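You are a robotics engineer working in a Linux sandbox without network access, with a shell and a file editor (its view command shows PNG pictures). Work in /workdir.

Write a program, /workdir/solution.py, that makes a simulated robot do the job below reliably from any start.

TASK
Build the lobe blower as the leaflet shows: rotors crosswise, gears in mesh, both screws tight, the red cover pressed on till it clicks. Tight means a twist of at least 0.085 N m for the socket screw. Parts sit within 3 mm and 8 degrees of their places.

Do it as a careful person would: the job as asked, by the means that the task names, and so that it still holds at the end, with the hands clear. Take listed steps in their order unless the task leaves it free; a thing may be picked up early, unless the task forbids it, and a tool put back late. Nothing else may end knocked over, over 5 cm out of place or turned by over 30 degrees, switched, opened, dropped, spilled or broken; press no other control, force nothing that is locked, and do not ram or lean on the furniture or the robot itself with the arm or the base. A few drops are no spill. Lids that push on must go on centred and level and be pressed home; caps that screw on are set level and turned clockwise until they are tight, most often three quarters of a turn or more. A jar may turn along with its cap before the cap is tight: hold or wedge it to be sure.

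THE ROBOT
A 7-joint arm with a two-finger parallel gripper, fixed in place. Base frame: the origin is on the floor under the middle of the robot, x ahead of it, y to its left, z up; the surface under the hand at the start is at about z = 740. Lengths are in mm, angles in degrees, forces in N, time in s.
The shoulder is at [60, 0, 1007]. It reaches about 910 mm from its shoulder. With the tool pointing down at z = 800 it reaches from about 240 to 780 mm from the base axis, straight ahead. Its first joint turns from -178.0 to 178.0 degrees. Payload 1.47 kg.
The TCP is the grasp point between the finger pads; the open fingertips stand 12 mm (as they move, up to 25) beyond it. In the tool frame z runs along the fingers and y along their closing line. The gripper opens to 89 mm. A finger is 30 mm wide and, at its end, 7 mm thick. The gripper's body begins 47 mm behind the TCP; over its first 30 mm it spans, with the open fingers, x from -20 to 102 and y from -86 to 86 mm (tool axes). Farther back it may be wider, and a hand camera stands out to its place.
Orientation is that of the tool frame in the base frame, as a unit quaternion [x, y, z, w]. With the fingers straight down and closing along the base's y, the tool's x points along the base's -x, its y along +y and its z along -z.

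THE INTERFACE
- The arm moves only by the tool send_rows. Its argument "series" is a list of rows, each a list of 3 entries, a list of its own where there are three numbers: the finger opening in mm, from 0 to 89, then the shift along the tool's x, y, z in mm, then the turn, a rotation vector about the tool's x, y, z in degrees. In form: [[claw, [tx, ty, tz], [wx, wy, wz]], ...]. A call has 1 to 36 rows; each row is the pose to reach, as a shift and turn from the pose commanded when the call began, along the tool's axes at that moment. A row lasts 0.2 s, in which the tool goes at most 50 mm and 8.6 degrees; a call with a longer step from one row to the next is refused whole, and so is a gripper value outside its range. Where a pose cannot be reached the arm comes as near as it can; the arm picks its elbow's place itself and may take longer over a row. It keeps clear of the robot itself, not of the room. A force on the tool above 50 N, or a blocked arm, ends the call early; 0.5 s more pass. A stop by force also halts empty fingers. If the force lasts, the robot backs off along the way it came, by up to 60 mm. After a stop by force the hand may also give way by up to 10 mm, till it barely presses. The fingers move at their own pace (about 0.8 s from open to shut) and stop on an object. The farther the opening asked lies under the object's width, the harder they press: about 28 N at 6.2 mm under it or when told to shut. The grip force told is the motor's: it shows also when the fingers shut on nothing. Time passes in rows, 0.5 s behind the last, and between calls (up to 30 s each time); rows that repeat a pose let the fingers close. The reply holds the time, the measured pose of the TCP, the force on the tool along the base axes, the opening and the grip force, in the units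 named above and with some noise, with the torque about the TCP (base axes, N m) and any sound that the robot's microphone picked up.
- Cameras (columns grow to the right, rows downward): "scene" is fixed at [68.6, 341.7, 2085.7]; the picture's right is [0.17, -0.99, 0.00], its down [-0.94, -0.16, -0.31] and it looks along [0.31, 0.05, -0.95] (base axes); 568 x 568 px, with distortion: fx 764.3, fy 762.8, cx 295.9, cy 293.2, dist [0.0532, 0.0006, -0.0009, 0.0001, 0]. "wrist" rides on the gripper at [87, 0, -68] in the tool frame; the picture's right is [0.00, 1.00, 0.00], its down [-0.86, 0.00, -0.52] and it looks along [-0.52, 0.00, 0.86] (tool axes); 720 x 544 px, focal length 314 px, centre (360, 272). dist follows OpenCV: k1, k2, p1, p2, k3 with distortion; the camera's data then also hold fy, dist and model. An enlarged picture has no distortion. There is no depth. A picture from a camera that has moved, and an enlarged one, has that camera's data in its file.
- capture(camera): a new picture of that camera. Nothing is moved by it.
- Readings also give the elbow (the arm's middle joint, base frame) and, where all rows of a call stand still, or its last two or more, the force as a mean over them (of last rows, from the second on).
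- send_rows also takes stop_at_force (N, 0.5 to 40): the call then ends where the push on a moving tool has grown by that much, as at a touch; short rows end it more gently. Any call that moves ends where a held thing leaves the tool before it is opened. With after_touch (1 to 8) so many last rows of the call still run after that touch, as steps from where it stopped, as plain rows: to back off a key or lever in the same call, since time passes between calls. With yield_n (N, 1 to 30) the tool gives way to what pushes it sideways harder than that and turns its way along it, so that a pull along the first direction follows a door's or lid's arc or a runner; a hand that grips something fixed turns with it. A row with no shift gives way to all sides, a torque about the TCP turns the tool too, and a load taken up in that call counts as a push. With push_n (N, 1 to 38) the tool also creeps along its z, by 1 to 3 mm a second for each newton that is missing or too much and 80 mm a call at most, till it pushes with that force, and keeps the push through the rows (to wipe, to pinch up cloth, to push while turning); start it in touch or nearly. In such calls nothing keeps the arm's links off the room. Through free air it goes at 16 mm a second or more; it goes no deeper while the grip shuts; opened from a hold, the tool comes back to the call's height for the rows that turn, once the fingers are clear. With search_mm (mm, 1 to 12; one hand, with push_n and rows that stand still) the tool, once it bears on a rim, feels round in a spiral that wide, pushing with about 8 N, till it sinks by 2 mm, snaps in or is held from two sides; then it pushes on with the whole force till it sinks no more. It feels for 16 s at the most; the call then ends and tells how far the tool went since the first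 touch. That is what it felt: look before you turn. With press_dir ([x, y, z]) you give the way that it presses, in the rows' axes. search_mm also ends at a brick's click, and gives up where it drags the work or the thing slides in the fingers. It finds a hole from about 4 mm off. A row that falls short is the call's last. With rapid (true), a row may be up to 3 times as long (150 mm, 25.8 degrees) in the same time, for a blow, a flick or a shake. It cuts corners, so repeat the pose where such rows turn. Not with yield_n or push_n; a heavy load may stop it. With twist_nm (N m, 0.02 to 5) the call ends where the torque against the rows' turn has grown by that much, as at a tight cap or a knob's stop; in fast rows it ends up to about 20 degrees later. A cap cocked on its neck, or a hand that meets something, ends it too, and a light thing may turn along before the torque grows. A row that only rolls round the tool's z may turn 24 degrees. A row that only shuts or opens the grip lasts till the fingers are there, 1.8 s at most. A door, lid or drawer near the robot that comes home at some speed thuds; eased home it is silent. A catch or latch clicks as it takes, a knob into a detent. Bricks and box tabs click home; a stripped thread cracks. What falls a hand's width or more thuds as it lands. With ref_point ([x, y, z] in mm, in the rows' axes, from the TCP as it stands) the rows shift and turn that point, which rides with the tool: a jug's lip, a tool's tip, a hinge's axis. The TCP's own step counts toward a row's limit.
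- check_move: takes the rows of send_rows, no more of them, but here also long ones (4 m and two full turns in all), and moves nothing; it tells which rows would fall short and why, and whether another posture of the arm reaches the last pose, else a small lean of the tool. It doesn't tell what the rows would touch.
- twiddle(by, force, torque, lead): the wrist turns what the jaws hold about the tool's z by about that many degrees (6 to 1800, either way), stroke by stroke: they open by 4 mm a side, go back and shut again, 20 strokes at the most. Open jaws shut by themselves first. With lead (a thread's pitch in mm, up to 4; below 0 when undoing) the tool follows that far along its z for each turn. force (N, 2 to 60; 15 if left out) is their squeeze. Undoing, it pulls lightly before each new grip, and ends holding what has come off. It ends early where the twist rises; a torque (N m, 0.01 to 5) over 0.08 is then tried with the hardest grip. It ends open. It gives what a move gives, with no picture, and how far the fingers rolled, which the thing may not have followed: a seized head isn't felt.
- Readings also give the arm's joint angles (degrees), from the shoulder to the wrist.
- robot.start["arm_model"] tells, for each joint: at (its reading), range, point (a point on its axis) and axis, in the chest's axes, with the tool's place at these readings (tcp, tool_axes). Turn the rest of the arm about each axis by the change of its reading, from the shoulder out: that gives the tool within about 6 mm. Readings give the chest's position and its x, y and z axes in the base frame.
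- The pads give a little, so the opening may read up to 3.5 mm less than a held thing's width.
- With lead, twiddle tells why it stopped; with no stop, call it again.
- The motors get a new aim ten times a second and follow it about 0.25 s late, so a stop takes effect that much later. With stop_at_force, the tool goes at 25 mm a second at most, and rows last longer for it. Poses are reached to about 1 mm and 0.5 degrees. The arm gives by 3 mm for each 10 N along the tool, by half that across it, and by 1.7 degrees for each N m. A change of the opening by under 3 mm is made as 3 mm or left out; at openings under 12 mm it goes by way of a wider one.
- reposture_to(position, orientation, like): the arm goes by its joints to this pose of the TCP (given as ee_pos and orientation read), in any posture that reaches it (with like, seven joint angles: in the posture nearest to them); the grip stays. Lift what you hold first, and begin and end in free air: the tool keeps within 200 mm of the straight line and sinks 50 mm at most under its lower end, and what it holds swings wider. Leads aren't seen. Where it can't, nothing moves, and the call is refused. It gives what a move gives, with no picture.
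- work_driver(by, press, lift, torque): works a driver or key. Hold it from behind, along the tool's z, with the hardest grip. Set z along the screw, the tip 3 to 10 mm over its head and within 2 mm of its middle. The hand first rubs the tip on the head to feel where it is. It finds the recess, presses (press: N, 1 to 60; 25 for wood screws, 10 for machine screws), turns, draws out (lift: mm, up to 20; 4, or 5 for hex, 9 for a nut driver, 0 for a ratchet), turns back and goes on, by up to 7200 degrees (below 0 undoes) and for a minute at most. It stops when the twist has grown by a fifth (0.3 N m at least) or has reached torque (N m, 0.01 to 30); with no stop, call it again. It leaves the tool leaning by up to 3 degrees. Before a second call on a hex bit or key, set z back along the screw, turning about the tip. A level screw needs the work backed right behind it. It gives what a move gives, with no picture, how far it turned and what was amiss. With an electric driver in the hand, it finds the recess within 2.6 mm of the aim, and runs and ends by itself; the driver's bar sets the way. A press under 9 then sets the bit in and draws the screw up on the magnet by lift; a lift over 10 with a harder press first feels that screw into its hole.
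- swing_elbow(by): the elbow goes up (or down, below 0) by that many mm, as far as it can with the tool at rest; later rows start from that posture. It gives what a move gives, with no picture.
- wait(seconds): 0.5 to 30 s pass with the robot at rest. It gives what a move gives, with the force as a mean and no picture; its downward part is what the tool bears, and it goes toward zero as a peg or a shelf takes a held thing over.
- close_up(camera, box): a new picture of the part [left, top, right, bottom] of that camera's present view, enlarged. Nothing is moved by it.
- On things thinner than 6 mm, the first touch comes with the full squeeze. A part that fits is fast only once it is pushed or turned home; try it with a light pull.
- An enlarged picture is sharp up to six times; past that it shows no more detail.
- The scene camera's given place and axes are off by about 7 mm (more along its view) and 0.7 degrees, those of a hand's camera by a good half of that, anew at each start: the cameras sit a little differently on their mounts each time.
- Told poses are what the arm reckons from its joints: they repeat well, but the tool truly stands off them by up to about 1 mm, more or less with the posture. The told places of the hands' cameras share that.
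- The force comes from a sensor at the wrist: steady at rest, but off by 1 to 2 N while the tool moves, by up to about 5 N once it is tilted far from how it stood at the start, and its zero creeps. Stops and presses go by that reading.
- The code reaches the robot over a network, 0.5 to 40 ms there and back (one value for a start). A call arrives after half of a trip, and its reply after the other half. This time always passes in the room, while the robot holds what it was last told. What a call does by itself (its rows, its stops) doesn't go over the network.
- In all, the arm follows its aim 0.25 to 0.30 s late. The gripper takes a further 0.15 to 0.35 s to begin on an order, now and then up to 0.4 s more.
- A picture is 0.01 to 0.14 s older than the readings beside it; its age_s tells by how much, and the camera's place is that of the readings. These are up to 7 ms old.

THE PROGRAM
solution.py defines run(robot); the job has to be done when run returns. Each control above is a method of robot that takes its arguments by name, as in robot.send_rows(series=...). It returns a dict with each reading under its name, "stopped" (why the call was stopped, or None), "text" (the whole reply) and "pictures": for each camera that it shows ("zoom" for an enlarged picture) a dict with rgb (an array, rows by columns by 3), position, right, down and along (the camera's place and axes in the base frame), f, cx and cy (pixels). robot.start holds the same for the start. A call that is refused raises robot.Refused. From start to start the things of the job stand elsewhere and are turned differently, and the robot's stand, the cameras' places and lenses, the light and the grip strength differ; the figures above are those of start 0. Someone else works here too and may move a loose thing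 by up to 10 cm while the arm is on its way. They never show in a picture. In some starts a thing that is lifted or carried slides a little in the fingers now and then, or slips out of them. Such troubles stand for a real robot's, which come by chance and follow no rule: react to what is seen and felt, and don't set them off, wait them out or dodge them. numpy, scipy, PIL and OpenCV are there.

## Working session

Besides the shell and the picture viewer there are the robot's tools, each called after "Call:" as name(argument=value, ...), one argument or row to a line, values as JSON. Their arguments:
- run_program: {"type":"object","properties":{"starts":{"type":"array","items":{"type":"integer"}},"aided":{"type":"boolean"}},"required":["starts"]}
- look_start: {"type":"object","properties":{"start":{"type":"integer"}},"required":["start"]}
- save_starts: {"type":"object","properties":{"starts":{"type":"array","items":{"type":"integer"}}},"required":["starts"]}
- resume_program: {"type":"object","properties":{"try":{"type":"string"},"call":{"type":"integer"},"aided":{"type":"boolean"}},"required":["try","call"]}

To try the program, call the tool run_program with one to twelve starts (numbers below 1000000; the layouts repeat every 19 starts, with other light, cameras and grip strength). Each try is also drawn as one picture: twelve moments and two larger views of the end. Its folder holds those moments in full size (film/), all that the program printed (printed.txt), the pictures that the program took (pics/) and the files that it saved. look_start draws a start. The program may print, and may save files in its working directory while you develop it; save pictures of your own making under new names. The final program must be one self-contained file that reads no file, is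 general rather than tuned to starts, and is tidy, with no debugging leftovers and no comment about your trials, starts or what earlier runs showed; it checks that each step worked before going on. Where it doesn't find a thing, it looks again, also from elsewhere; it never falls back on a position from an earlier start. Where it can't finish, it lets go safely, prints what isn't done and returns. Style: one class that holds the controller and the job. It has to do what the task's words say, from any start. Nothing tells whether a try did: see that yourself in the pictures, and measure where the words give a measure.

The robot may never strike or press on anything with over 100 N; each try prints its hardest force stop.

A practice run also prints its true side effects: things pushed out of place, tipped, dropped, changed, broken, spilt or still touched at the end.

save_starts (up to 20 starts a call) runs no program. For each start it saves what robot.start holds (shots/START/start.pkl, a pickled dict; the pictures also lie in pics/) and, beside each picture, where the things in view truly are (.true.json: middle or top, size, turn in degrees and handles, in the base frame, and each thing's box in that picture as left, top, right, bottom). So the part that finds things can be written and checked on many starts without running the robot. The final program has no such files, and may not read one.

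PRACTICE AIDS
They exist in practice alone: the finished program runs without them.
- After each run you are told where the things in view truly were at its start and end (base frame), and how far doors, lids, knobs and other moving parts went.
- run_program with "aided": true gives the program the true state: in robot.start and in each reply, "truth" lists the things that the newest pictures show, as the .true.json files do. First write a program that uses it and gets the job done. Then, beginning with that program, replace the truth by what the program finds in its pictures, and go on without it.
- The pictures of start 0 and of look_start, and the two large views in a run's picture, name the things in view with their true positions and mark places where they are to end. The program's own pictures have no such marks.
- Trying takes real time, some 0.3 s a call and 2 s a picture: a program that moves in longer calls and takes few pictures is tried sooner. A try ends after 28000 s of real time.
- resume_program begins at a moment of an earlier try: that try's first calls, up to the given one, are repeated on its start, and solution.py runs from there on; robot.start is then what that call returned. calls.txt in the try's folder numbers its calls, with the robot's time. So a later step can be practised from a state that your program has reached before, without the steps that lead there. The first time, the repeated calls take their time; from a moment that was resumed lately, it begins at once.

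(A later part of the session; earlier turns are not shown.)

View /workdir/pics/m.png

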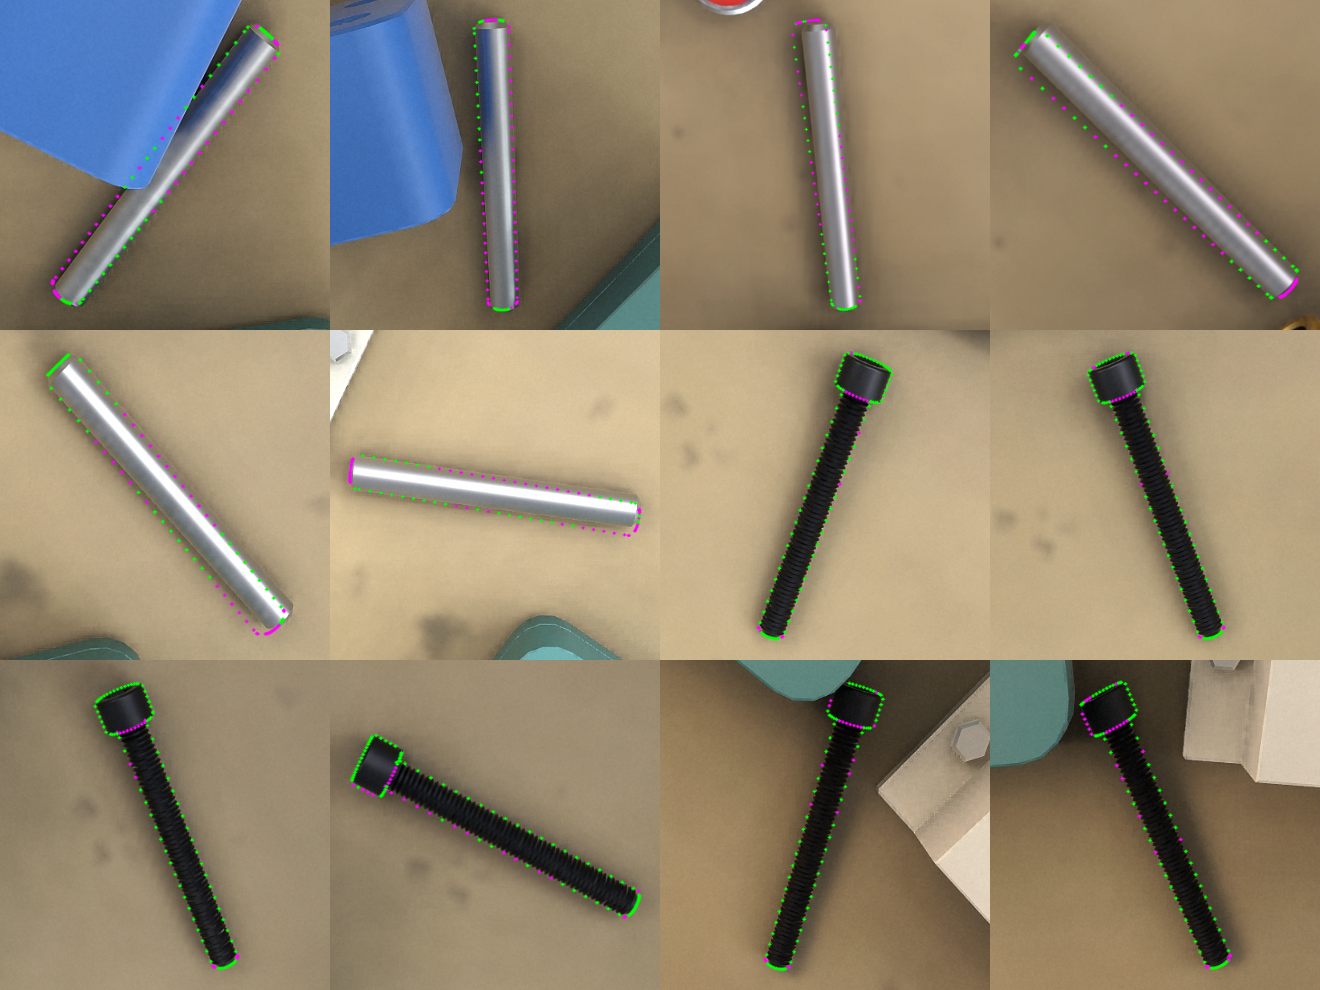

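```bash
cd /workdir; ls; wc -l src/*; cat src/a_geom.py src/b_models.py
```

```text
dev
pics
runs
shots
solution.py
src
src_022
start0
  236 src/a_geom.py
  130 src/b_models.py
  195 src/c_vision.py
  280 src/d_search.py
  308 src/e_class.py
  205 src/f_look.py
  374 src/g_job.py
    4 src/h_run.py
 1732 total
"""Builds the lobe blower with the arm, its wrist camera and its force sensor.

Lengths are in mm, angles in degrees and forces in N. Poses are 4 x 4 matrices in the robot's base
frame. A part's own frame lies in the middle of its foot, with z up and x along its length.
"""
import re
from functools import lru_cache
from itertools import islice, product
from types import SimpleNamespace

import cv2
import numpy as np
from numpy.linalg import inv, norm
from scipy.ndimage import gaussian_filter1d
from scipy.optimize import least_squares
from scipy.spatial import cKDTree
from scipy.spatial.transform import Rotation

# ------------------------------------------------------------------------------------ poses

UP = np.array([0.0, 0.0, 1.0])
CRUISE = 105.0  # the hand and its load travel this high over the bench, above every loose part


def frame(shift=(0, 0, 0), turn=(0, 0, 0)):
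    """The pose with this place and this rotation vector."""
    pose = np.eye(4)
    pose[:3, :3] = cv2.Rodrigues(np.radians(np.array(turn, float)))[0]
    pose[:3, 3] = shift
    return pose


def flat(x=0.0, y=0.0, z=0.0, yaw=0.0):
    return frame((x, y, z), (0, 0, yaw))


def shifted(pose, by):
    pose = pose.copy()
    pose[:3, 3] += by
    return pose


def moved(pose, points):
    return np.asarray(points, float) @ pose[:3, :3].T + pose[:3, 3]


def turn_of(pose):
    return Rotation.from_matrix(pose[:3, :3]).as_rotvec(degrees=True)


def yaw_of(pose):
    return np.degrees(np.arctan2(pose[1, 0], pose[0, 0]))


def tilt_of(pose):
    return np.degrees(np.arccos(np.clip(pose[2, 2], -1, 1)))


def wrap(angle, period=360):
    return (angle + period / 2) % period - period / 2


def unit(vectors):
    return vectors / np.maximum(norm(vectors, axis=-1, keepdims=True), 1e-9)


def heading(angle):
    return np.array([np.cos(np.radians(angle)), np.sin(np.radians(angle)), 0.0])


def apart(first, second):
    """Distance and angle between two poses."""
    step = inv(first) @ second
    return norm(step[:3, 3]), norm(turn_of(step))


def offset_of(pose, origin):
    """Shift (mm) and turn (rad) from one pose to another, in base axes."""
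    return np.r_[pose[:3, 3] - origin[:3, 3], np.radians(turn_of(pose @ inv(origin)))]


def with_offset(pose, offset):
    turned = frame(turn=np.degrees(offset[3:])) @ pose
    turned[:3, 3] = pose[:3, 3] + offset[:3]
    return turned


def between(first, second, share):
    step = inv(first) @ second
    return first @ frame(step[:3, 3] * share, turn_of(step) * share)


# -------------------------------------------------------------------------------------- arm

SHOULDER = np.array([60.0, 0.0, 1007.0])
UPPER_ARM, FOREARM = 297.67, 351.16
FINGERS_DOWN = frame(turn=(180, 0, 0))
EYE = frame((86.5, 0, -67.9)) @ frame(turn=(0, -31.1, 0)) @ flat(yaw=90)


def posture(tool):
    """Joint angles, elbow and wrist for a tool pose with the elbow up; None if it is out of reach."""
    x, z = tool[:3, 0], tool[:3, 2]
    flange = tool[:3, 3] - 246.8 * z - SHOULDER
    forearm = unit(flange * (1, 1, 0))
    for _ in range(10):
        offset = unit(forearm - z * (forearm @ z))
        wrist = flange - 76 * offset
        span = np.clip(norm(wrist), 100, UPPER_ARM + FOREARM - 0.01)
        aim = np.degrees(np.arctan2(np.hypot(*wrist[:2]), wrist[2]))
        excess = UPPER_ARM ** 2 - FOREARM ** 2
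        upper = aim - np.degrees(np.arccos((span ** 2 + excess) / (2 * UPPER_ARM * span)))
        lower = aim + np.degrees(np.arccos((span ** 2 - excess) / (2 * FOREARM * span))) + 12.75
        swivel = np.degrees(np.arctan2(wrist[1], wrist[0]))
        out = heading(swivel)
        forearm = out * np.sin(np.radians(lower)) + UP * np.cos(np.radians(lower))
    side = np.array([-out[1], out[0], 0])
    joints = np.array([
        swivel, upper - 10.16, 0, lower - upper + 10.16,
        np.degrees(np.arctan2(z @ side, z @ np.cross(side, forearm))),
        np.degrees(np.arccos(np.clip(forearm @ z, -1, 1))),
        np.degrees(np.arctan2(-offset @ tool[:3, 1], offset @ x))])
    if (not 150 < norm(wrist) < UPPER_ARM + FOREARM - 6 or abs(swivel) > 108 or joints[3] > 177
            or abs(joints[4]) > 110 or not 14 < joints[5] < 150 or abs(joints[6]) > 158
            or offset @ unit(forearm - z * (forearm @ z)) < 0.9999):
        return None
    elbow = UPPER_ARM * (out * np.sin(np.radians(upper)) + UP * np.cos(np.radians(upper)))
    return SimpleNamespace(joints=joints, elbow=SHOULDER + elbow, wrist=SHOULDER + wrist)


def compliance(tool):
    """How far the TCP shifts (mm) and turns (rad) for each N and N mm on it, in base axes."""
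    give = np.diag([0, 0, 0.13, 0, 0, 0])
    for pivot, softness in ((SHOULDER, 1.95e-6), (moved(tool, (0, 0, -246.8)), 4.2e-6)):
        lever = np.r_[np.cross(np.eye(3), tool[:3, 3] - pivot).T, np.eye(3)]
        give = give + softness * lever @ lever.T
    return give


def polar(tool):
    """A tool pose as azimuth, radius, height, spin and two angles of lean, seen from the shoulder."""
    x, y = tool[:2, 3] - SHOULDER[:2]
    azimuth = np.degrees(np.arctan2(y, x))
    local = flat(yaw=-azimuth) @ tool @ FINGERS_DOWN
    lean = unit(np.cross(UP, local[:3, 2])) * tilt_of(local)
    spin = yaw_of(frame(turn=-lean) @ local)
    return np.array([azimuth, np.hypot(x, y), tool[2, 3], spin, lean[0], lean[1]])


def from_polar(azimuth, radius, height, spin, lean_x=0.0, lean_y=0.0):
    return (flat(*SHOULDER[:2], 0, azimuth) @ frame((radius, 0, height), (lean_x, lean_y, 0))
            @ flat(yaw=spin) @ FINGERS_DOWN)


# ----------------------------------------------------------------------------------- solids


def block(half_x, half_y, radius, low, high, x=0.0, y=0.0):
    """An upright prism whose outline is a rectangle with round corners."""
    return (x, y, half_x, half_y, radius, low, high)


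def disc(radius, low, high, x=0.0, y=0.0):
    return block(radius, radius, radius, low, high, x, y)


def gap(points, solids):
    """Distance of each point from the nearest solid, negative inside."""
    x, y, half_x, half_y, radius, low, high = np.asarray(solids, float).T
    along = abs(points[..., :1] - x) - half_x + radius
    across = abs(points[..., 1:2] - y) - half_y + radius
    side = (np.hypot(np.maximum(along, 0), np.maximum(across, 0))
            + np.minimum(np.maximum(along, across), 0) - radius)
    end = np.maximum(low - points[..., 2:], points[..., 2:] - high)
    outside = np.hypot(np.maximum(side, 0), np.maximum(end, 0))
    return (outside + np.minimum(np.maximum(side, end), 0)).min(-1)


def outline(solid, step=4.0, arc=9):
    """Points and outward normals round a prism, counter-clockwise."""
    x, y, half_x, half_y, radius = solid[:5]
    points, normals = [], []
    for quarter, (a, b) in enumerate([(half_x, half_y), (half_y, half_x)] * 2):
        count = int(2 * (b - radius) / step)
        run = ((np.arange(count) + 0.5) / max(count, 1) * 2 - 1) * (b - radius)
        angles = np.r_[np.zeros(count), (np.arange(arc) + 0.5) / arc * np.pi / 2]
        normal = np.c_[np.cos(angles), np.sin(angles), 0 * angles]
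        inner = np.c_[np.full(count + arc, a - radius), np.r_[run, np.full(arc, b - radius)], 0 * angles]
        points.append(moved(flat(x, y, 0, 90 * quarter), inner + radius * normal))
        normals.append(moved(flat(yaw=90 * quarter), normal))
    return np.vstack(points), np.vstack(normals)


def skin(solids, step=5.0):
    """Points on the sides and tops of some solids."""
    points = []
    for solid in solids:
        x, y, half_x, half_y, radius, low, high = solid
        rim = outline(solid, step, 2 + int(radius / step))[0]
        points += [rim + z * UP for z in np.linspace(low, high, 2 + int((high - low) / step / 1.5))]
        top = np.array(list(product(x + np.arange(step - half_x, half_x, step * 1.5),
                                    y + np.arange(step - half_y, half_y, step * 1.5), [high])))
        if len(top):
            points.append(top[gap(top, [solid]) < 0.01])
    return np.vstack(points)


def fingertip(opening):
    """How far the fingertips stand beyond the TCP."""
    return np.sqrt(55 ** 2 - (opening / 2 - 9) ** 2) - 29.9


@lru_cache(maxsize=None)
def hand(opening):
    """The fingers, and with some room to spare their links, the body and the camera, in tool axes."""
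    tip, half = fingertip(opening), opening / 2
    reach = np.interp(opening, [8, 22, 58, 89], [53, 59, 72, 82]) + 6
    height = np.interp(opening, [8, 22, 58, 89], [-38, -42, -53, -66]) + 8
    solids = []
    for side in (-1, 1):
        for half_x, inner, outer, low, high in (
                (15.5, half, half + 7, tip - 39, tip),
                (7.5, half + 7, half + 14, tip - 45, tip - 8),
                (16, half, half + 21, -70, tip - 37),
                (16, half, (half + 21 + reach) / 2, -80, (tip - 37 + height) / 2),
                (16, half, reach, -95, height)):
            solids.append(block(half_x, (outer - inner) / 2, 0.5, low, high, 0, side * (inner + outer) / 2))
    return np.array(solids + [
        block(28, 53, 5, -100, -43), block(41, 54, 10, -155, -95), block(17, 30, 3, -123, -77, -46),
        block(22, 19, 3, -103, -61, 88), block(38, 19, 3, -132, -90, 55), disc(52, -290, -150)])


def corners(solids):
    x, y, half_x, half_y, _, low, high = np.asarray(solids, float).T
    return np.stack([np.c_[x + a * half_x, y + b * half_y, z]
                     for a, b, z in product((-1, 1), (-1, 1), (low, high))], 1)


# ------------------------------------------------------------------------------------ parts

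# Weights on the logarithms of red, green and blue that rise by about one from outside an edge to
# inside it. ANY takes an edge of any colour.
RED, BLUE, TEAL = (1.6, -1.6, 0), (-1.3, 0, 1.3), (-3, 3, 0)
BRASS, GREY, DARK, ANY = (0.5, 3, -3.5), (-4, 0, 4), (-0.6, -0.6, -0.6), (0, 0, 0)
ORANGE, NOT_RED, NOT_TEAL = (1.2, 0, -1.2), (-1.6, 1.6, 0), (3, -3, 0)

PITCH = 16.0
DOWEL_HOLES = ((-53, 15), (53, -15))
SCREW_HOLES = ((-53, -15), (53, 15))
AXES = ((-PITCH, 0), (PITCH, 0))


def wall(solid, colour, chamfer=0.5, shape=None, pose=np.eye(4)):
    """An outer wall, which shows an edge wherever it stands against what lies behind it."""
    points, normals = shape or outline(solid)
    return SimpleNamespace(points=points, normals=normals, low=solid[5], high=solid[6], chamfer=chamfer,
                           colour=colour, pose=pose)


def mark(solid, colour, shape=None):
    """An edge on the top of a solid that shows from everywhere above it."""
    points, normals = shape or outline(solid, arc=4 if solid[4] < 6 else 9)
    return SimpleNamespace(points=points + solid[6] * UP, normals=normals, colour=colour, pose=np.eye(4))


def underneath(marks):
    """The same marks on a part's foot."""
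    return [SimpleNamespace(points=line.points * (1, -1, 0), normals=line.normals * (1, -1, 0), colour=line.colour,
                            pose=frame((0, 0, 0.4), (180, 0, 0))) for line in marks]


def holes(places, radius, height, colour=DARK):
    return [mark(disc(radius, 0, height, x, y), colour) for x, y in places]


def normals_of(points):
    return unit(np.cross(np.roll(points, -1, 0) - np.roll(points, 1, 0), UP))


def lobes():
    """The rotor's outline: cycloids on the pitch circle, less half a millimetre."""
    roll = (np.arange(64) + 0.5) * np.pi / 32 - np.pi / 4
    outer = 20 * np.exp(1j * roll) + 4 * np.exp(5j * roll)
    inner = 12 * np.exp(1j * roll) - 4 * np.exp(-3j * roll)
    curve = np.where(np.cos(2 * roll) > 0, outer, inner)
    points = np.c_[curve.real, curve.imag, 0 * roll]
    return points - 0.5 * normals_of(points), normals_of(points)


def octagon():
    """The outline of the key's handle."""
    half = np.array([(9, -2.8, 0), (9, 2.8, 0), (5, 7, 0), (-5, 7, 0)])
    starts = np.vstack([half, -half])
    sides = np.roll(starts, -1, 0) - starts
    points = starts[:, None] + np.array([0.02, 0.35, 0.65, 0.98])[:, None] * sides[:, None]
    return points.reshape(-1, 3), np.repeat(unit(np.cross(sides, UP)), 4, 0)


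def teeth():
    """Two points on each flank of the gear's 18 teeth."""
    points, normals = [], []
    for tooth, side, (x, y, slope) in product(range(18), (-1, 1), ((15.3, 1.2, 12), (16.5, 0.8, 28))):
        points.append(moved(flat(yaw=20 * tooth), (x, side * y, 0)))
        normals.append(heading(20 * tooth + side * (90 - slope)))
    return np.array(points), np.array(normals)


def model(solids, walls, marks=(), period=0):
    """A kind of thing; period is the turn after which it looks the same, 0 for a round one."""
    solids = np.array(solids, float)
    box = corners(solids).reshape(-1, 3)
    size = norm(np.ptp(box, axis=0))
    points = skin(solids, np.clip(size / 50, 3, 10))
    return SimpleNamespace(solids=solids, walls=walls, marks=list(marks), period=period, size=size,
                           height=box[:, 2].max(), points=points, middle=np.median(points[:, 2]) * UP)


def rack(half_x, half_y, height):
    body, flange = block(half_x, half_y, 0.5, 0, height), block(half_x + 10, half_y, 0.5, 0, 6)
    return model([body, flange], [wall(body, GREY, 0), wall(flange, GREY, 0)], period=180)


def models():
    slab, pad = block(80, 50, 10, 0, 25), block(64.7, 28.7, 9, 0, 25)
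    casing, plate, boss = block(65, 29, 9, 0, 37), block(65, 29, 9, 0, 10), block(35.5, 19.5, 19.5, 10, 18)
    bearing, dowel, cover = disc(11, 0, 15), disc(4, 0, 72), block(39, 23, 23, 0, 38)
    shank, head, hub = disc(3, 0, 55), disc(5, 55, 61), disc(10, 9, 17)
    lobe, shaft = disc(11.5, 11.5, 47.5, 12), disc(5, 47.5, 72)
    bit, sleeve = disc(2.7, 0, 82), disc(5.1, 82, 97)
    card = block(215, 162, 1, -2, 0)
    seal = holes([(0, 0)], 9.15, 14.8, RED) + holes([(0, 0)], 7.15, 14.8, NOT_RED)
    casing_holes = holes(DOWEL_HOLES + SCREW_HOLES, 4.3, 36.5)
    plate_holes = holes(DOWEL_HOLES, 4.3, 9.5) + holes(SCREW_HOLES, 3.4, 9.5)
    bore = block(5.3, 3.75, 2, 0, 16.6)
    gear_face = [mark(disc(17.4, 0, 9), BRASS, teeth()), mark(bore, DARK, outline(bore, 0.8, 1))]
    return {
        "base": model(
            [slab, block(8, 71, 1, 4, 21)], [wall(slab, TEAL, 0.7)],
            [mark(pad, NOT_TEAL)] + holes(AXES, 11.22, 24.45) + holes(DOWEL_HOLES, 4.2, 24.45)
            + holes(SCREW_HOLES, 3.2, 24.45), 180),
        "bearing": model([bearing], [wall(bearing, ANY, 0.8)], seal + underneath(seal)),
        "dowel": model([dowel], [wall(dowel, ANY, 1.2)], holes([(0, 0)], 2.8, 72, ANY)),
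        "casing": model([casing], [wall(casing, BLUE, 0.7)], casing_holes + underneath(casing_holes), 180),
        "rotor": model(
            [lobe, disc(11.5, 11.5, 47.5, -12), block(12, 7.5, 0.5, 11.5, 47.5), disc(5, 0, 91)],
            [wall(lobe, DARK, 0.5, lobes()), wall(shaft, ANY, 0), wall(block(4.9, 3.5, 1.8, 74, 91), ANY, 1)], period=180),
        "head plate": model(
            [plate, boss], [wall(plate, GREY, 0.7)], plate_holes + underneath(plate_holes + holes(AXES, 5.6, 0)), 180),
        "screw": model([shank, head], [wall(shank, DARK, 0.5), wall(head, DARK, 0.5)]),
        "gear": model(
            [disc(17.4, 0, 9), hub], [], gear_face + underneath(gear_face) + [mark(disc(9.8, 0, 16.8), ANY)], 180),
        "gear blank": model([disc(16, 0, 9), hub], [wall(disc(16, 0, 9), BRASS), wall(hub, BRASS)]),
        "cover": model([cover], [wall(cover, RED, 0.7)], underneath([mark(block(36.5, 20.5, 20.5, 0, 0), DARK)]), 180),
        "dowel hole": model([disc(4.5, -1, 0)], [], holes([(0, 0)], 4.5, 0)),
        "screw hole": model([disc(3.3, -1, 0)], [], holes([(0, 0)], 3.3, 0)),
        "dowel rack": rack(110, 28, 17),
        "screw rack": rack(75, 20, 32),
        "key": model(
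            [bit, sleeve, block(35, 6.5, 4, 100, 111), block(32, 3.5, 1, 96.5, 114.5)],
            [wall(bit, DARK, 0.4), wall(sleeve, ORANGE, 0.7),
             wall(disc(7, -36, 36), ORANGE, 4.2, octagon(), frame((0, 0, 105.5), (0, 90, 0)))], period=180),
        "leaflet": model([card], [wall(card, GREY, 0)], period=180),
    }


MODELS = models()
```

```bash
cd /workdir; cat src/c_vision.py src/d_search.py
```

```text
# ----------------------------------------------------------------------------------- vision

LENS = SimpleNamespace(focal=313.5, centre=np.array([360.0, 272.0]), size=np.array([720.0, 544.0]))
TAN = np.array([0.14, -0.24, 5.2])


def hues(log):
    """The logarithms of red to green, of blue to green, and of green."""
    return np.stack([log[..., 0] - log[..., 1], log[..., 2] - log[..., 1], log[..., 1]], -1)


def make_view(picture, tool, hidden=()):
    """A wrist picture with the tool's pose; hidden lists the posed solids that may stand in the way."""
    log = np.log(picture["rgb"].astype(np.float32) + 20)
    colours = hues(log[::4, ::4]).reshape(-1, 3)
    tan = colours[((colours > (0.02, -0.55, 4.3)) & (colours < (0.35, -0.1, 9))).all(1)]
    return SimpleNamespace(log=log, focal=picture["f"], centre=np.array([picture["cx"], picture["cy"]]) - 0.5,
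                           tool=tool, hidden=list(hidden), bench=np.median(tan, axis=0) if len(tan) > 1200 else TAN)


def project(view, camera, points):
    """Pixels of points for a camera at this pose in the points' own frame."""
    local = (points - camera[:3, 3]) @ camera[:3, :3]
    return local[..., :2] / np.maximum(local[..., 2:], 1e-3) * view.focal + view.centre


def sample(image, pixels):
    """The picture's values at a 2-d array of pixels; NaN outside it."""
    pixels = np.clip(pixels, -9, 9999).astype(np.float32)
    return cv2.remap(image, pixels, None, cv2.INTER_LINEAR, borderMode=cv2.BORDER_CONSTANT,
                     borderValue=(np.nan,) * 4)


def wall_edges(side, eye):
    """Points, tangents and outward directions of a wall's silhouette as seen from eye."""
    points, normals, cut = side.points, side.normals, side.chamfer
    profile = [(cut, side.low), (0, side.low + cut), (0, side.high - cut), (cut, side.high)]
    faces = [(0, -1), (1, -1), (1, 0), (1, 1), (0, 1)]
    found = []
    for (inset, z), below, above in zip(profile, faces, faces[1:]):
        rim = points - inset * normals + z * UP
        first, second = (normals * out + UP * up for out, up in (below, above))
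        keep = (((eye - rim) * first).sum(1) > 0) != (((eye - rim) * second).sum(1) > 0)
        found.append((rim[keep], np.cross(UP, normals[keep]), (first + second)[keep]))
    facing = ((eye - points) * normals).sum(1)
    heights = np.linspace(side.low + cut + 1, side.high - cut - 1, 2 + int((side.high - side.low) / 3))
    for index in np.nonzero(facing * np.roll(facing, 1) < 0)[0]:
        share = facing[index] / (facing[index] - facing[index - 1])
        point = points[index] + share * (points[index - 1] - points[index])
        normal = normals[index] + share * (normals[index - 1] - normals[index])
        found.append((point + heights[:, None] * UP, np.tile(UP, (len(heights), 1)),
                      np.tile(normal, (len(heights), 1))))
    return [np.vstack(column) for column in zip(*found)]


def in_sight(points, eye, hidden, margin):
    """Which points have a free line to the eye past the posed solids."""
    free = np.ones(len(points), bool)
    ray = eye - points
    length = norm(ray, axis=1)[:, None]
    for pose, solids in hidden:
        box = moved(pose, corners(solids).reshape(-1, 3))
        middle, radius = box.mean(0), norm(box - box.mean(0), axis=1).max()
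        closest = ((middle - points) * ray).sum(1)[:, None] / length
        near = free & (norm(points + ray * closest / length - middle, axis=1) < radius + margin)
        if near.any():
            steps = np.linspace(np.maximum(closest[near, 0] - radius, 2),
                                np.clip(closest[near, 0] + radius, 0, length[near, 0] - 25), 40).T
            line = points[near, None] + (ray / length)[near, None] * steps[..., None]
            free[near] = gap(moved(inv(pose), line), solids).min(1) > margin
    return free


def edges_of(kind, pose, camera, hidden=()):
    """The edges of a thing that a camera can see: points, outward normals and colours, in its own frame."""
    shape, eye = MODELS[kind], moved(inv(pose), camera[:3, 3])
    found = [(*wall_edges(side, moved(inv(side.pose), eye)), side) for side in shape.walls]
    found += [(line.points, np.cross(UP, line.normals), line.normals, line)
              for line in shape.marks if moved(inv(line.pose), eye)[2] > line.points[0, 2] + 0.25 * norm(eye)]
    if not found:
        return SimpleNamespace(points=np.zeros((0, 3)), normals=np.zeros((0, 3)), colours=np.zeros((0, 3)))
    points = np.vstack([moved(part[3].pose, part[0]) for part in found])
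    tangents, outward = (np.vstack([part[k] @ part[3].pose[:3, :3].T for part in found]) for k in (1, 2))
    colours = np.vstack([np.tile(part[3].colour, (len(part[0]), 1)) for part in found])
    normals = unit(np.cross(tangents, eye - points))
    normals *= np.sign((normals * outward).sum(1))[:, None]
    keep = in_sight(points + 0.7 * normals, eye, [(np.eye(4), shape.solids)], -0.9)
    keep[keep] = in_sight(moved(pose, points[keep]), camera[:3, 3], hidden, 0.6)
    return SimpleNamespace(points=points[keep], normals=normals[keep], colours=colours[keep])


def contrast(step, colours):
    """How well steps in log colour, from outside to inside, suit the edges' colours."""
    return np.where(colours.any(-1), (step * colours).sum(-1), 2.5 * norm(step, axis=-1))


def match(view, eye, kind, pose, shifts, depth):
    """How well a thing's edges suit the picture (1 at best) and what share of them it shows, at some shifts."""
    camera = view.tool @ eye
    edges = edges_of(kind, pose, camera, view.hidden)
    if len(edges.points) < 8:
        return np.zeros(len(shifts)), np.zeros(len(shifts))
    every = slice(None, None, 1 + len(edges.points) // 120)
    inside, outside = (
        sample(view.log, project(view, camera, moved(pose, (edges.points + way * edges.normals)[every])
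                                 + shifts[:, None])) for way in (-depth, depth))
    score = np.clip(contrast(inside - outside, edges.colours[every]), -0.5, 1)
    return np.nan_to_num(score).mean(1), np.isfinite(score).mean(1)


def trace(view, eye, kind, pose, reach):
    """Finds each edge of a thing in the picture, up to reach mm from where the pose puts it."""
    camera = view.tool @ eye
    edges = edges_of(kind, pose, camera, view.hidden)
    if len(edges.points) < 8:
        return None
    local = inv(pose) @ camera
    start = project(view, local, edges.points)
    across = np.cross(edges.normals, unit(local[:3, 3] - edges.points))
    along = unit(project(view, local, edges.points + 0.05 * across) - start)
    normal = np.c_[along[:, 1], -along[:, 0]]
    scale = ((project(view, local, edges.points + 0.05 * edges.normals) - start) * normal).sum(1) / 0.05
    normal, scale = normal * np.sign(scale)[:, None], np.maximum(abs(scale), 1e-3)
    span = np.ceil(min(reach * np.median(scale), 60)) + 4
    steps = np.arange(-span, span + 0.1, 0.5)
    line = start[:, None] + steps[:, None] * normal[:, None]
    profile = sum(sample(view.log, line + side * along[:, None]) for side in (-1, 0, 1)) / 3
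    slope = contrast(-9 * gaussian_filter1d(profile, 2.4, axis=1, order=1, mode="nearest"), edges.colours[:, None])
    seen = np.isfinite(slope).all(1)
    if seen.sum() < 8:
        return None
    slope = np.nan_to_num(slope)
    peak = (slope[:, 1:-1] >= slope[:, :-2]) & (slope[:, 1:-1] >= slope[:, 2:])
    merit = peak * np.sqrt(np.maximum(slope[:, 1:-1], 0)) * np.exp(-(steps[1:-1] / span) ** 2)
    best, rows = merit.argmax(1) + 1, np.arange(len(start))
    before, top, after = (slope[rows, best + k] for k in (-1, 0, 1))
    offset = steps[best] + 0.25 * (before - after) / np.minimum(before - 2 * top + after, -1e-6)
    weight = np.clip(top * 2.5, 0, 1) * (merit.max(1) > 0)
    return SimpleNamespace(view=view, points=edges.points[seen], pixels=(start + offset[:, None] * normal)[seen],
                           normals=(normal / scale[:, None])[seen], weights=weight[seen])


def misses(traced, eye, pose):
    """How far, in mm, the traced edges lie from where a pose puts them."""
    pixels = project(traced.view, inv(pose) @ traced.view.tool @ eye, traced.points)
    return ((pixels - traced.pixels) * traced.normals).sum(1)


def soften(residuals, scale):
    """Residuals whose squares sum to a loss that gives little weight to those beyond scale."""
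    return np.sign(residuals) * np.sqrt(np.log1p((residuals / scale) ** 2))


def fit(views, eye, kind, pose, spread, reaches=(3, 1.5, 0.7), pivot=np.eye(4)):
    """Fits a thing's pose to its edges, and tells the share of them that agree.

    spread tells how far it may well lie from the given pose, as shifts and turns in the frame pivot of
    the thing."""
    spread, change, traces = np.array(spread, float), np.zeros(6), []

    def posed(change):
        return pose @ pivot @ frame(*(change * spread).reshape(2, 3)) @ inv(pivot)

    for reach in reaches:
        traces = [t for t in (trace(view, eye, kind, posed(change), reach) for view in views) if t]
        if not traces:
            return pose, 0.0
        change = least_squares(lambda c: np.concatenate(
            [c] + [t.weights * soften(misses(t, eye, posed(c)), 0.3 * reach) for t in traces]), change,
            max_nfev=12).x
    return posed(change), agreeing(traces, eye, posed(change)).mean()


def agreeing(traces, eye, pose):
    """Which of the traced edges show where a pose puts them."""
    return np.concatenate([(abs(misses(t, eye, pose)) < 0.4) & (t.weights > 0.4) for t in traces if t] or [[False]])


def fit_eye(views, eye, pose):
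    """Fits the camera's mount and the base's pose together to views of the base from several sides."""
    spread, change = np.array([5, 5, 5, 0.5, 0.5, 0.5, 20, 20, 5, 0.1, 0.1, 5]), np.zeros(12)
    poses = [fit([view], eye, "base", pose, (8, 8, 4, 0.5, 0.5, 3), (8, 5, 3, 1.5, 0.7))[0] for view in views]
    traces = [t for t in (trace(view, eye, "base", own, 0.7) for view, own in zip(views, poses)) if t]

    def posed(change):
        mount, place = (change * spread).reshape(2, 2, 3)
        return eye @ frame(*mount), pose @ frame(*place)

    for scale in (5, 1, 0.4):
        change = least_squares(lambda c: np.concatenate(
            [c] + [t.weights * soften(misses(t, *posed(c)), scale) for t in traces]), change, max_nfev=20).x
    errors = np.concatenate([abs(misses(t, *posed(change))) for t in traces] or [[np.inf]])
    return (*posed(change), np.median(errors))


# ----------------------------------------------------------------------------------- search

# The height at which a standing thing shows its colour best, and that colour against the bench's:
# the logarithms of red to green, of blue to green, and of green.
LOOKS = {
    "bench": (0, (0, 0, 0)),
    "leaflet": (1, (-0.1, 0.2, 0.05)),
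    "base": (24, (-0.42, 0.2, 0)),
    "dowel rack": (16, (-0.12, 0.19, 0.3)),
    "screw rack": (31, (-0.12, 0.19, 0.3)),
    "key": (112, (0.3, -0.25, -0.05)),
    "casing": (36, (-0.51, 0.62, -0.2)),
    "cover": (37, (0.92, 0.13, -0.7)),
    "head plate": (9, (-0.12, 0.23, 0.15)),
    "rotor": (45, (-0.12, 0.26, -0.7)),
    "gear": (8, (0.08, -0.3, -0.35)),
    "bearing": (14, (0.08, 0.19, -0.2)),
    "dowel": (60, (-0.1, 0.2, -0.1)),
    "screw": (50, (-0.12, 0.26, -1.0)),
}
STANDS = {"leaflet": frame((0, 0, 134), (55, 0, 0)), "key": flat(z=5), "dowel": flat(z=5), "screw": flat(z=5)}
# The turns about its x axis in which a part that fell comes to rest.
RESTS = {"bearing": (0, 90), "dowel": (0, 90), "casing": (0, 90), "rotor": (0, 90), "head plate": (0, 180),
         "screw": (0, 88, 180), "gear": (0, 90, 135, 180), "cover": (0, 90, 180), "key": (0, 88, 180)}
BENCH = ((-100, 1000), (-800, 1000))


def likeness(views, eye, kind, points):
    """How much the pictures agree, from 0 to 1, that a grid of points has the colour of a kind."""
    colour, total, weights = np.array(LOOKS[kind][1]), 0.0, 1e-13
    width = np.array([1, 1, 0]) * (0.07 + 0.3 * norm(colour[:2])) + (0, 0, 0.55)
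    for view in views:
        camera = view.tool @ eye
        seen = hues(sample(view.log, project(view, camera, points))) - view.bench
        tint = np.exp(-(((seen - colour) / width) ** 2).sum(-1))
        weight = np.isfinite(tint) / ((points - camera[:3, 3]) ** 2).sum(-1) ** 2
        total, weights = total + np.nan_to_num(tint) * weight, weights + weight
    return total / weights


def stencil(kind, rest, height, step):
    """Points that should show a thing's colour and points round them that shouldn't, as it rests on the bench."""
    if kind == "leaflet":
        card = moved(rest, list(product(np.arange(-255, 256, 10), np.arange(-155, 50, 40), [0]))).round(3)
        inside = abs(card[:, 0]) < 215
        return card[inside], np.vstack([card[~inside], card[card[:, 2] < 9] - (0, 18, 0)])
    ticks = np.arange(-MODELS[kind].size - 12, MODELS[kind].size + 12, step / 2)
    plane = np.stack(np.meshgrid(ticks, ticks, [height]), -1)[:, :, 0]
    inside = gap(moved(inv(rest), plane), MODELS[kind].solids) < 0
    away = cv2.distanceTransform((~inside).astype(np.uint8), cv2.DIST_L2, 3) * step / 2
    return plane[inside], plane[(away > step) & (away < 3 * step + 3)]


def patches(views, eye, kind, rest, height, table, area):
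    """Poses within an area, likeliest first, at which a patch has a kind's colour and shape.

    rest is how the thing lies on the bench, and height how far over the bench it is looked for."""
    shape = MODELS[kind]
    step = 8 if kind == "leaflet" else np.clip(shape.size / 40, 2, 5)
    grid = np.stack(np.meshgrid(*(np.arange(*span, step) for span in area), [table], indexing="ij"), -1)[:, :, 0]
    inside, ring = stencil(kind, rest, height, step)
    points = np.vstack([inside, ring])
    weights = np.r_[np.full(len(inside), 1 / len(inside)), np.full(len(ring), -1 / len(ring))]
    layers = {z: likeness(views, eye, kind, grid + z * UP).astype(np.float32) for z in np.unique(points[:, 2])}
    half = int(norm(points[:, :2], axis=1).max() / step) + 1
    yaws = np.arange(0, max(shape.period, 1) if tilt_of(rest) < 1 else 360, np.clip(900 / shape.size, 3, 15))
    scores = np.zeros((len(yaws), *grid.shape[:2]), np.float32)
    for (score, yaw), (z, layer) in product(zip(scores, yaws), layers.items()):
        kernel, level = np.zeros((2 * half + 1, 2 * half + 1)), points[:, 2] == z
        cells = (moved(flat(yaw=yaw), points[level])[:, :2] / step).round().astype(int) + half
        np.add.at(kernel, tuple(cells.T), weights[level])
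        score += cv2.filter2D(layer, -1, kernel, borderType=cv2.BORDER_REPLICATE)
    best = scores.max(0)
    peaks = np.argwhere((best == cv2.dilate(best, np.ones((9, 9)))) & (best > 0.05))
    return sorted(((best[i, j], flat(*grid[i, j], yaws[scores[:, i, j].argmax()]) @ rest) for i, j in peaks),
                  key=lambda patch: -patch[0])


def resting(kind, turn):
    """The pose of a thing that is turned by a rotation vector and lies with its middle over the origin."""
    pose = frame(turn=turn) @ frame(-MODELS[kind].middle)
    return shifted(pose, -moved(pose, MODELS[kind].points)[:, 2].min() * UP)


def middle_of(kind, pose):
    return moved(pose, MODELS[kind].middle)


def align(views, eye, kind, pose, reach, turns=(0,), step=None, axis=UP, rises=(0,)):
    """The pose nearby, shifted and turned about an axis, at which the edges suit the pictures best, and how well."""
    step = step or reach / 5
    ticks = np.arange(-reach, reach + step / 2, step)
    shifts, pivot = np.array(list(product(ticks, ticks, rises))), frame(middle_of(kind, pose))
    weights = np.array([norm((view.tool @ eye)[:3, 3] - pose[:3, 3]) ** -4 for view in views])
    best = (-1.0, pose)
    for turn in turns:
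        turned = pivot @ frame(turn=turn * axis) @ inv(pivot) @ pose
        total, seen = np.tensordot(weights, [match(view, eye, kind, turned, shifts, max(0.7 * step, 0.4))
                                             for view in views], 1)
        scores = total / np.maximum(seen, 0.6 * weights.max())
        best = max(best, (scores.max(), shifted(turned, shifts[scores.argmax()])), key=lambda found: found[0])
    return best


def home_in(views, eye, kind, pose, shares):
    """Like align, but for a thing that may lie higher or lean; the search narrows by these shares of its full width."""
    shape = "gear blank" if kind == "gear" else kind
    reach = np.clip(MODELS[kind].size / 7, 9, 18)
    for share, axis in product(shares, range(3 if MODELS[shape].period else 2)):
        score, pose = align(views, eye, shape, pose, reach * share, np.arange(-2, 3) * 10 * share, reach * share / 3,
                            pose[:3, axis], np.arange(-3, 4) * reach * share / 3)
    return score, pose


def strays(views, eye, kind, table, area, others):
    """Where a part that fell or was moved may be within an area, however it lies, best first."""
    views, found = [SimpleNamespace(**{**vars(view), "hidden": view.hidden[:1]}) for view in views], []
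    alike = [other for other in others if other.kind in (kind, "leaflet")]
    for turn, rise in product(RESTS[kind], (0, 24)):
        rest = resting(kind, (turn, 0, 0))
        height = LOOKS[kind][0] if turn == 0 else middle_of(kind, rest)[2]
        free = ((likely, pose) for likely, pose in patches(views, eye, kind, rest, height, table + rise, area)
                if not any(overlap(kind, pose, other) for other in (alike if rise else others) if other.kind != RACKS.get(kind)))
        for likely, pose in islice(free, 3):
            score, pose = home_in(views, eye, kind, pose, (1, 0.5))
            if middle_of(kind, pose)[2] > table - 3 and not any(overlap(kind, pose, other) for other in alike):
                found.append(SimpleNamespace(kind=kind, pose=pose, merit=score * likely ** 0.25))
    return sorted(found, key=lambda stray: -stray.merit)


def make_out(views, eye, kind, pose):
    """Fits a part that lies somehow near a pose; tells the weight of the evidence and the share of its edges that agree."""
    open_views = [SimpleNamespace(**{**vars(view), "hidden": view.hidden[:1]}) for view in views]
    pose = home_in(open_views, eye, kind, pose, (0.6, 0.35, 0.2))[1]
    if kind == "gear":
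        pose = align(open_views, eye, kind, pose, 1, range(0, 180, 4), 0.5, pose[:3, 2])[1]
    pose = fit(views, eye, kind, pose, (3, 3, 3, 4, 4, 4), (2.5, 1.2, 0.7), frame(MODELS[kind].middle))[0]
    agree = agreeing([trace(view, eye, kind, pose, 0.7) for view in views], eye, pose)
    return SimpleNamespace(pose=pose, evidence=(agree - 0.5).sum(), agree=agree.mean())


def overlap(kind, pose, other):
    """Whether a thing at a pose would stand where another does, as seen from above."""
    first, second = moved(pose, MODELS[kind].points), moved(other.pose, MODELS[other.kind].points)
    hulls = [cv2.convexHull(points[:, :2].astype(np.float32)) for points in (first, second)]
    return cv2.intersectConvexConvex(*hulls)[0] > 0.4 * min(map(cv2.contourArea, hulls))


def candidates(views, eye, kind, table, area, others, rest=None, count=5):
    """Things of a kind that the pictures show within an area and clear of the others, best first."""
    standing = rest is None
    rest = STANDS.get(kind, np.eye(4)) if standing else rest
    height = LOOKS[kind][0] if standing else np.median(moved(rest, MODELS[kind].points)[:, 2])
    shape, found = MODELS[kind], []
    for likely, pose in patches(views, eye, kind, rest, height, table, area):
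        if len(found) >= count:
            break
        rim = moved(pose, MODELS[kind].points)
        rim = (rim[rim[:, 2] < rim[:, 2].min() + 3] * (1, 1, 0) + table * UP)[::4]
        around = np.array([rim + 45 * heading(angle) for angle in range(0, 360, 45)])
        if (any(overlap(kind, pose, other) for other in others + found)
                or likeness(views, eye, "bench", around).max(0).mean() < 0.3):
            continue
        reach = np.clip(shape.size / 15, 7, 35)
        turn = np.clip(600 / shape.size, 2, 7) * (shape.period > 0 or not standing)
        for share in (1, 0.35):
            score, pose = align(views, eye, kind, pose, reach * share, np.unique(np.arange(-2, 3) * turn * share))
        found.append(SimpleNamespace(kind=kind, pose=pose, merit=score * np.sqrt(likely), score=score, likely=likely))
    return sorted(found, key=lambda thing: -thing.merit)


def pins(views, eye, kind, rack):
    """Dowels or screws that stand along the middle of a rack, best first."""
    length, found = MODELS[rack.kind].solids[0, 2], []
    tries = [align(views, eye, kind, rack.pose @ flat(x) @ STANDS[kind], 6) for x in np.arange(10 - length, length, 10)]
    for score, pose in sorted(tries, key=lambda attempt: -attempt[0]):
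        if all(apart(pose, other.pose)[0] > 15 for other in found):
            found.append(SimpleNamespace(kind=kind, pose=pose, merit=score / 2))
    return found


def out_side(views, eye, pose):
    """1 if the base's OUT label, which has more ink than IN, lies on its +y side, else -1."""
    label = np.stack(np.meshgrid(np.arange(-9.5, 9.6, 0.25), np.arange(37, 45, 0.25), [25]), -1)[:, :, 0]
    votes = []
    for view in views:
        ink = [sample(view.log, project(view, inv(pose) @ view.tool @ eye, label * (1, side, 1)))[..., 1]
               for side in (1, -1)]
        shares = [(patch < np.percentile(patch, 85) - 0.35).mean() for patch in ink]
        votes.append(shares[0] - shares[1] if np.isfinite(ink).all() else 0)
    return 1 if np.sign(votes).sum() >= 0 else -1


# ------------------------------------------------------------------------------------- plan

STOCK = {"leaflet": 1, "base": 1, "dowel rack": 1, "screw rack": 1, "key": 1, "dowel": 2, "screw": 2, "casing": 1,
         "cover": 1, "head plate": 1, "rotor": 2, "gear": 2, "bearing": 4}
RACKS = {"dowel": "dowel rack", "screw": "screw rack", "key": "screw rack"}
HOLES = {"dowel": "dowel hole", "screw": "screw hole", "key": "screw hole"}
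ANY_TURN, BOTH_WAYS = range(0, 360, 15), (0, 180)
LEANS = (0, 7, 14, 21, 28, 35, 42, 50)


def grasps(turns, width, low, fit_lean, places=(0,), leans=LEANS, corner=8, back_lean=50):
    """Ways to hold a part where it is this wide, with the fingertips' lower corner this far above its foot.

    Those that lean by more than fit_lean, or by more than back_lean with the camera on top, only serve to
    bring the part nearer."""
    found = []
    for x, turn, lean in product(places, turns, sorted({side * lean for lean in leans for side in (-1, 1)})):
        slope, aside = np.radians(lean), np.clip(lean / 2, -corner, corner)
        tips = flat(x, 0, low + 15 * abs(np.sin(slope)), turn) @ frame((-aside * np.cos(slope), 0, 0), (0, lean, 0))
        found.append(SimpleNamespace(grip=inv(tips @ FINGERS_DOWN @ flat(z=-fingertip(width))), width=width,
                                     cost=abs(lean) / 2.5, fits=abs(lean) <= fit_lean and lean >= -back_lean, raises=False))
    return found


def lifts(width, depth, heights, leans=(42, 50, 60, 75, 90)):
    """Ways to hold a part that lies with its y axis up, the fingertips' lower corner this deep under its axis."""
    found = []
    for height, lean, turn in product(heights, leans, BOTH_WAYS):
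        tips = frame((0, -depth, height), (-lean, 0, 0)) @ flat(0, 15, 0, 90 + turn)
        found.append(SimpleNamespace(grip=inv(tips @ FINGERS_DOWN @ flat(z=-fingertip(width))), width=width,
                                     cost=(110 - lean) / 5, fits=False, raises=lean <= 50))
    return found


GRASPS = {
    "bearing": grasps(ANY_TURN, 22, 7, 7, leans=LEANS[:2]) + grasps(ANY_TURN, 22, 3, -1) + lifts(22, 9, (14,), (35, 45)) + lifts(22, 9, (22,), (90,)),
    "dowel": grasps(ANY_TURN, 8, 42, 50) + lifts(8, 2.9, (52, 66)),
    "casing": (grasps(BOTH_WAYS, 58, 12, 21) + grasps(BOTH_WAYS, 58, 6, -1, (-25, 25), LEANS[2:])
               + grasps((90, 270), 30, 23, -1, (-50, 50), (42, 50), 15)),
    "rotor": grasps(ANY_TURN, 10, 58, 35) + lifts(47, 9, (40,)) + lifts(10, 9, (80,)),
    "head plate": (grasps(BOTH_WAYS, 58, 2, 7) + grasps(BOTH_WAYS, 58, 2, -1, (-20, 20), LEANS[1:])
                   + grasps((90, 270), 71, 11, -1, corner=13)),
    "screw": grasps(ANY_TURN, 10, 52, 50) + lifts(10, 3.9, (58,)) + lifts(6, 2.6, (45,), (75, 90)),
    "gear": grasps(ANY_TURN, 20, 10, 7, corner=11),
    "cover": grasps(BOTH_WAYS, 46, 18, 21) + grasps((90, 270), 78, 14, -1),
    "key": grasps(BOTH_WAYS, 14, 96, 50, back_lean=7) + lifts(73, 5.8, (107,), (35, 45, 60)) + lifts(11, 4.6, (96,), (90,)),
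}


def step(kind, place, foot, gates, turn=0, let_go=None, feel=6, push=7, tips=None, twist=0, entry=0):
    """Where a part goes on the base, with the heights of its foot.

    gates: heights at which it has to find a hole or a pin; let_go: where the fingers leave it; feel and
    push: the forces that it may take at a gate and at the end; tips: the opening with which the
    fingertips press it home; twist: the turn that is tried when it sticks; entry: how far along the base it
    is held off its place at the first gate, where that gives it more room."""
    return SimpleNamespace(kind=kind, seat=flat(*place, foot, turn), drop=flat(*place, let_go or foot, turn),
                           gates=gates, feel=feel, push=push, tips=tips, twist=twist, entry=entry, part=None)


def plan():
    """The leaflet's steps: those before the screws, the screws, and those after them."""
    crosswise = list(zip(AXES, (0, 90)))
    return (
        [step("bearing", axis, 10, (27,), let_go=21.5, feel=13, push=15, tips=0) for axis in AXES]
        + [step("dowel", hole, 10, (26.8,), feel=8, push=22, tips=0) for hole in DOWEL_HOLES]
        + [step("casing", (0, 0), 25, (82,), push=9, twist=1)]
        + [step("rotor", axis, 13, (51, 25), turn, feel=4, twist=3, entry=1.5) for axis, turn in crosswise]
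        + [step("head plate", (0, 0), 62, (104, 85, 81), push=9, twist=1)],
        [step("screw", hole, 17, (72,), let_go=22.5) for hole in SCREW_HOLES],
        [step("bearing", axis, 72, (104, 86), let_go=77, push=12, tips=13) for axis in AXES]
        + [step("gear", axis, 87, (104, 96), turn, twist=6) for axis, turn in crosswise]
        + [step("cover", (0, 0), 72, (104, 81), push=15, tips=0, twist=2)])


def nudges(twist, wide):
    """Shifts and turns to try, the smallest first, when a part doesn't find its way in."""
    turns = [flat(yaw=share * twist) for share in (1, -1, 2, -2)] if twist else []
    near = [flat(*1.1 * heading(angle)) for angle in (0, 180, 60, 240, 120, 300)]
    far = [flat(*2.2 * heading(angle)) for angle in range(0, 360, 36)] if wide else []
    return [np.eye(4)] + turns[:2] + near + turns[2:] + far


TIGHT = 150.0  # N mm; the screws need 85
KEY_SWEEP = 76.0
```

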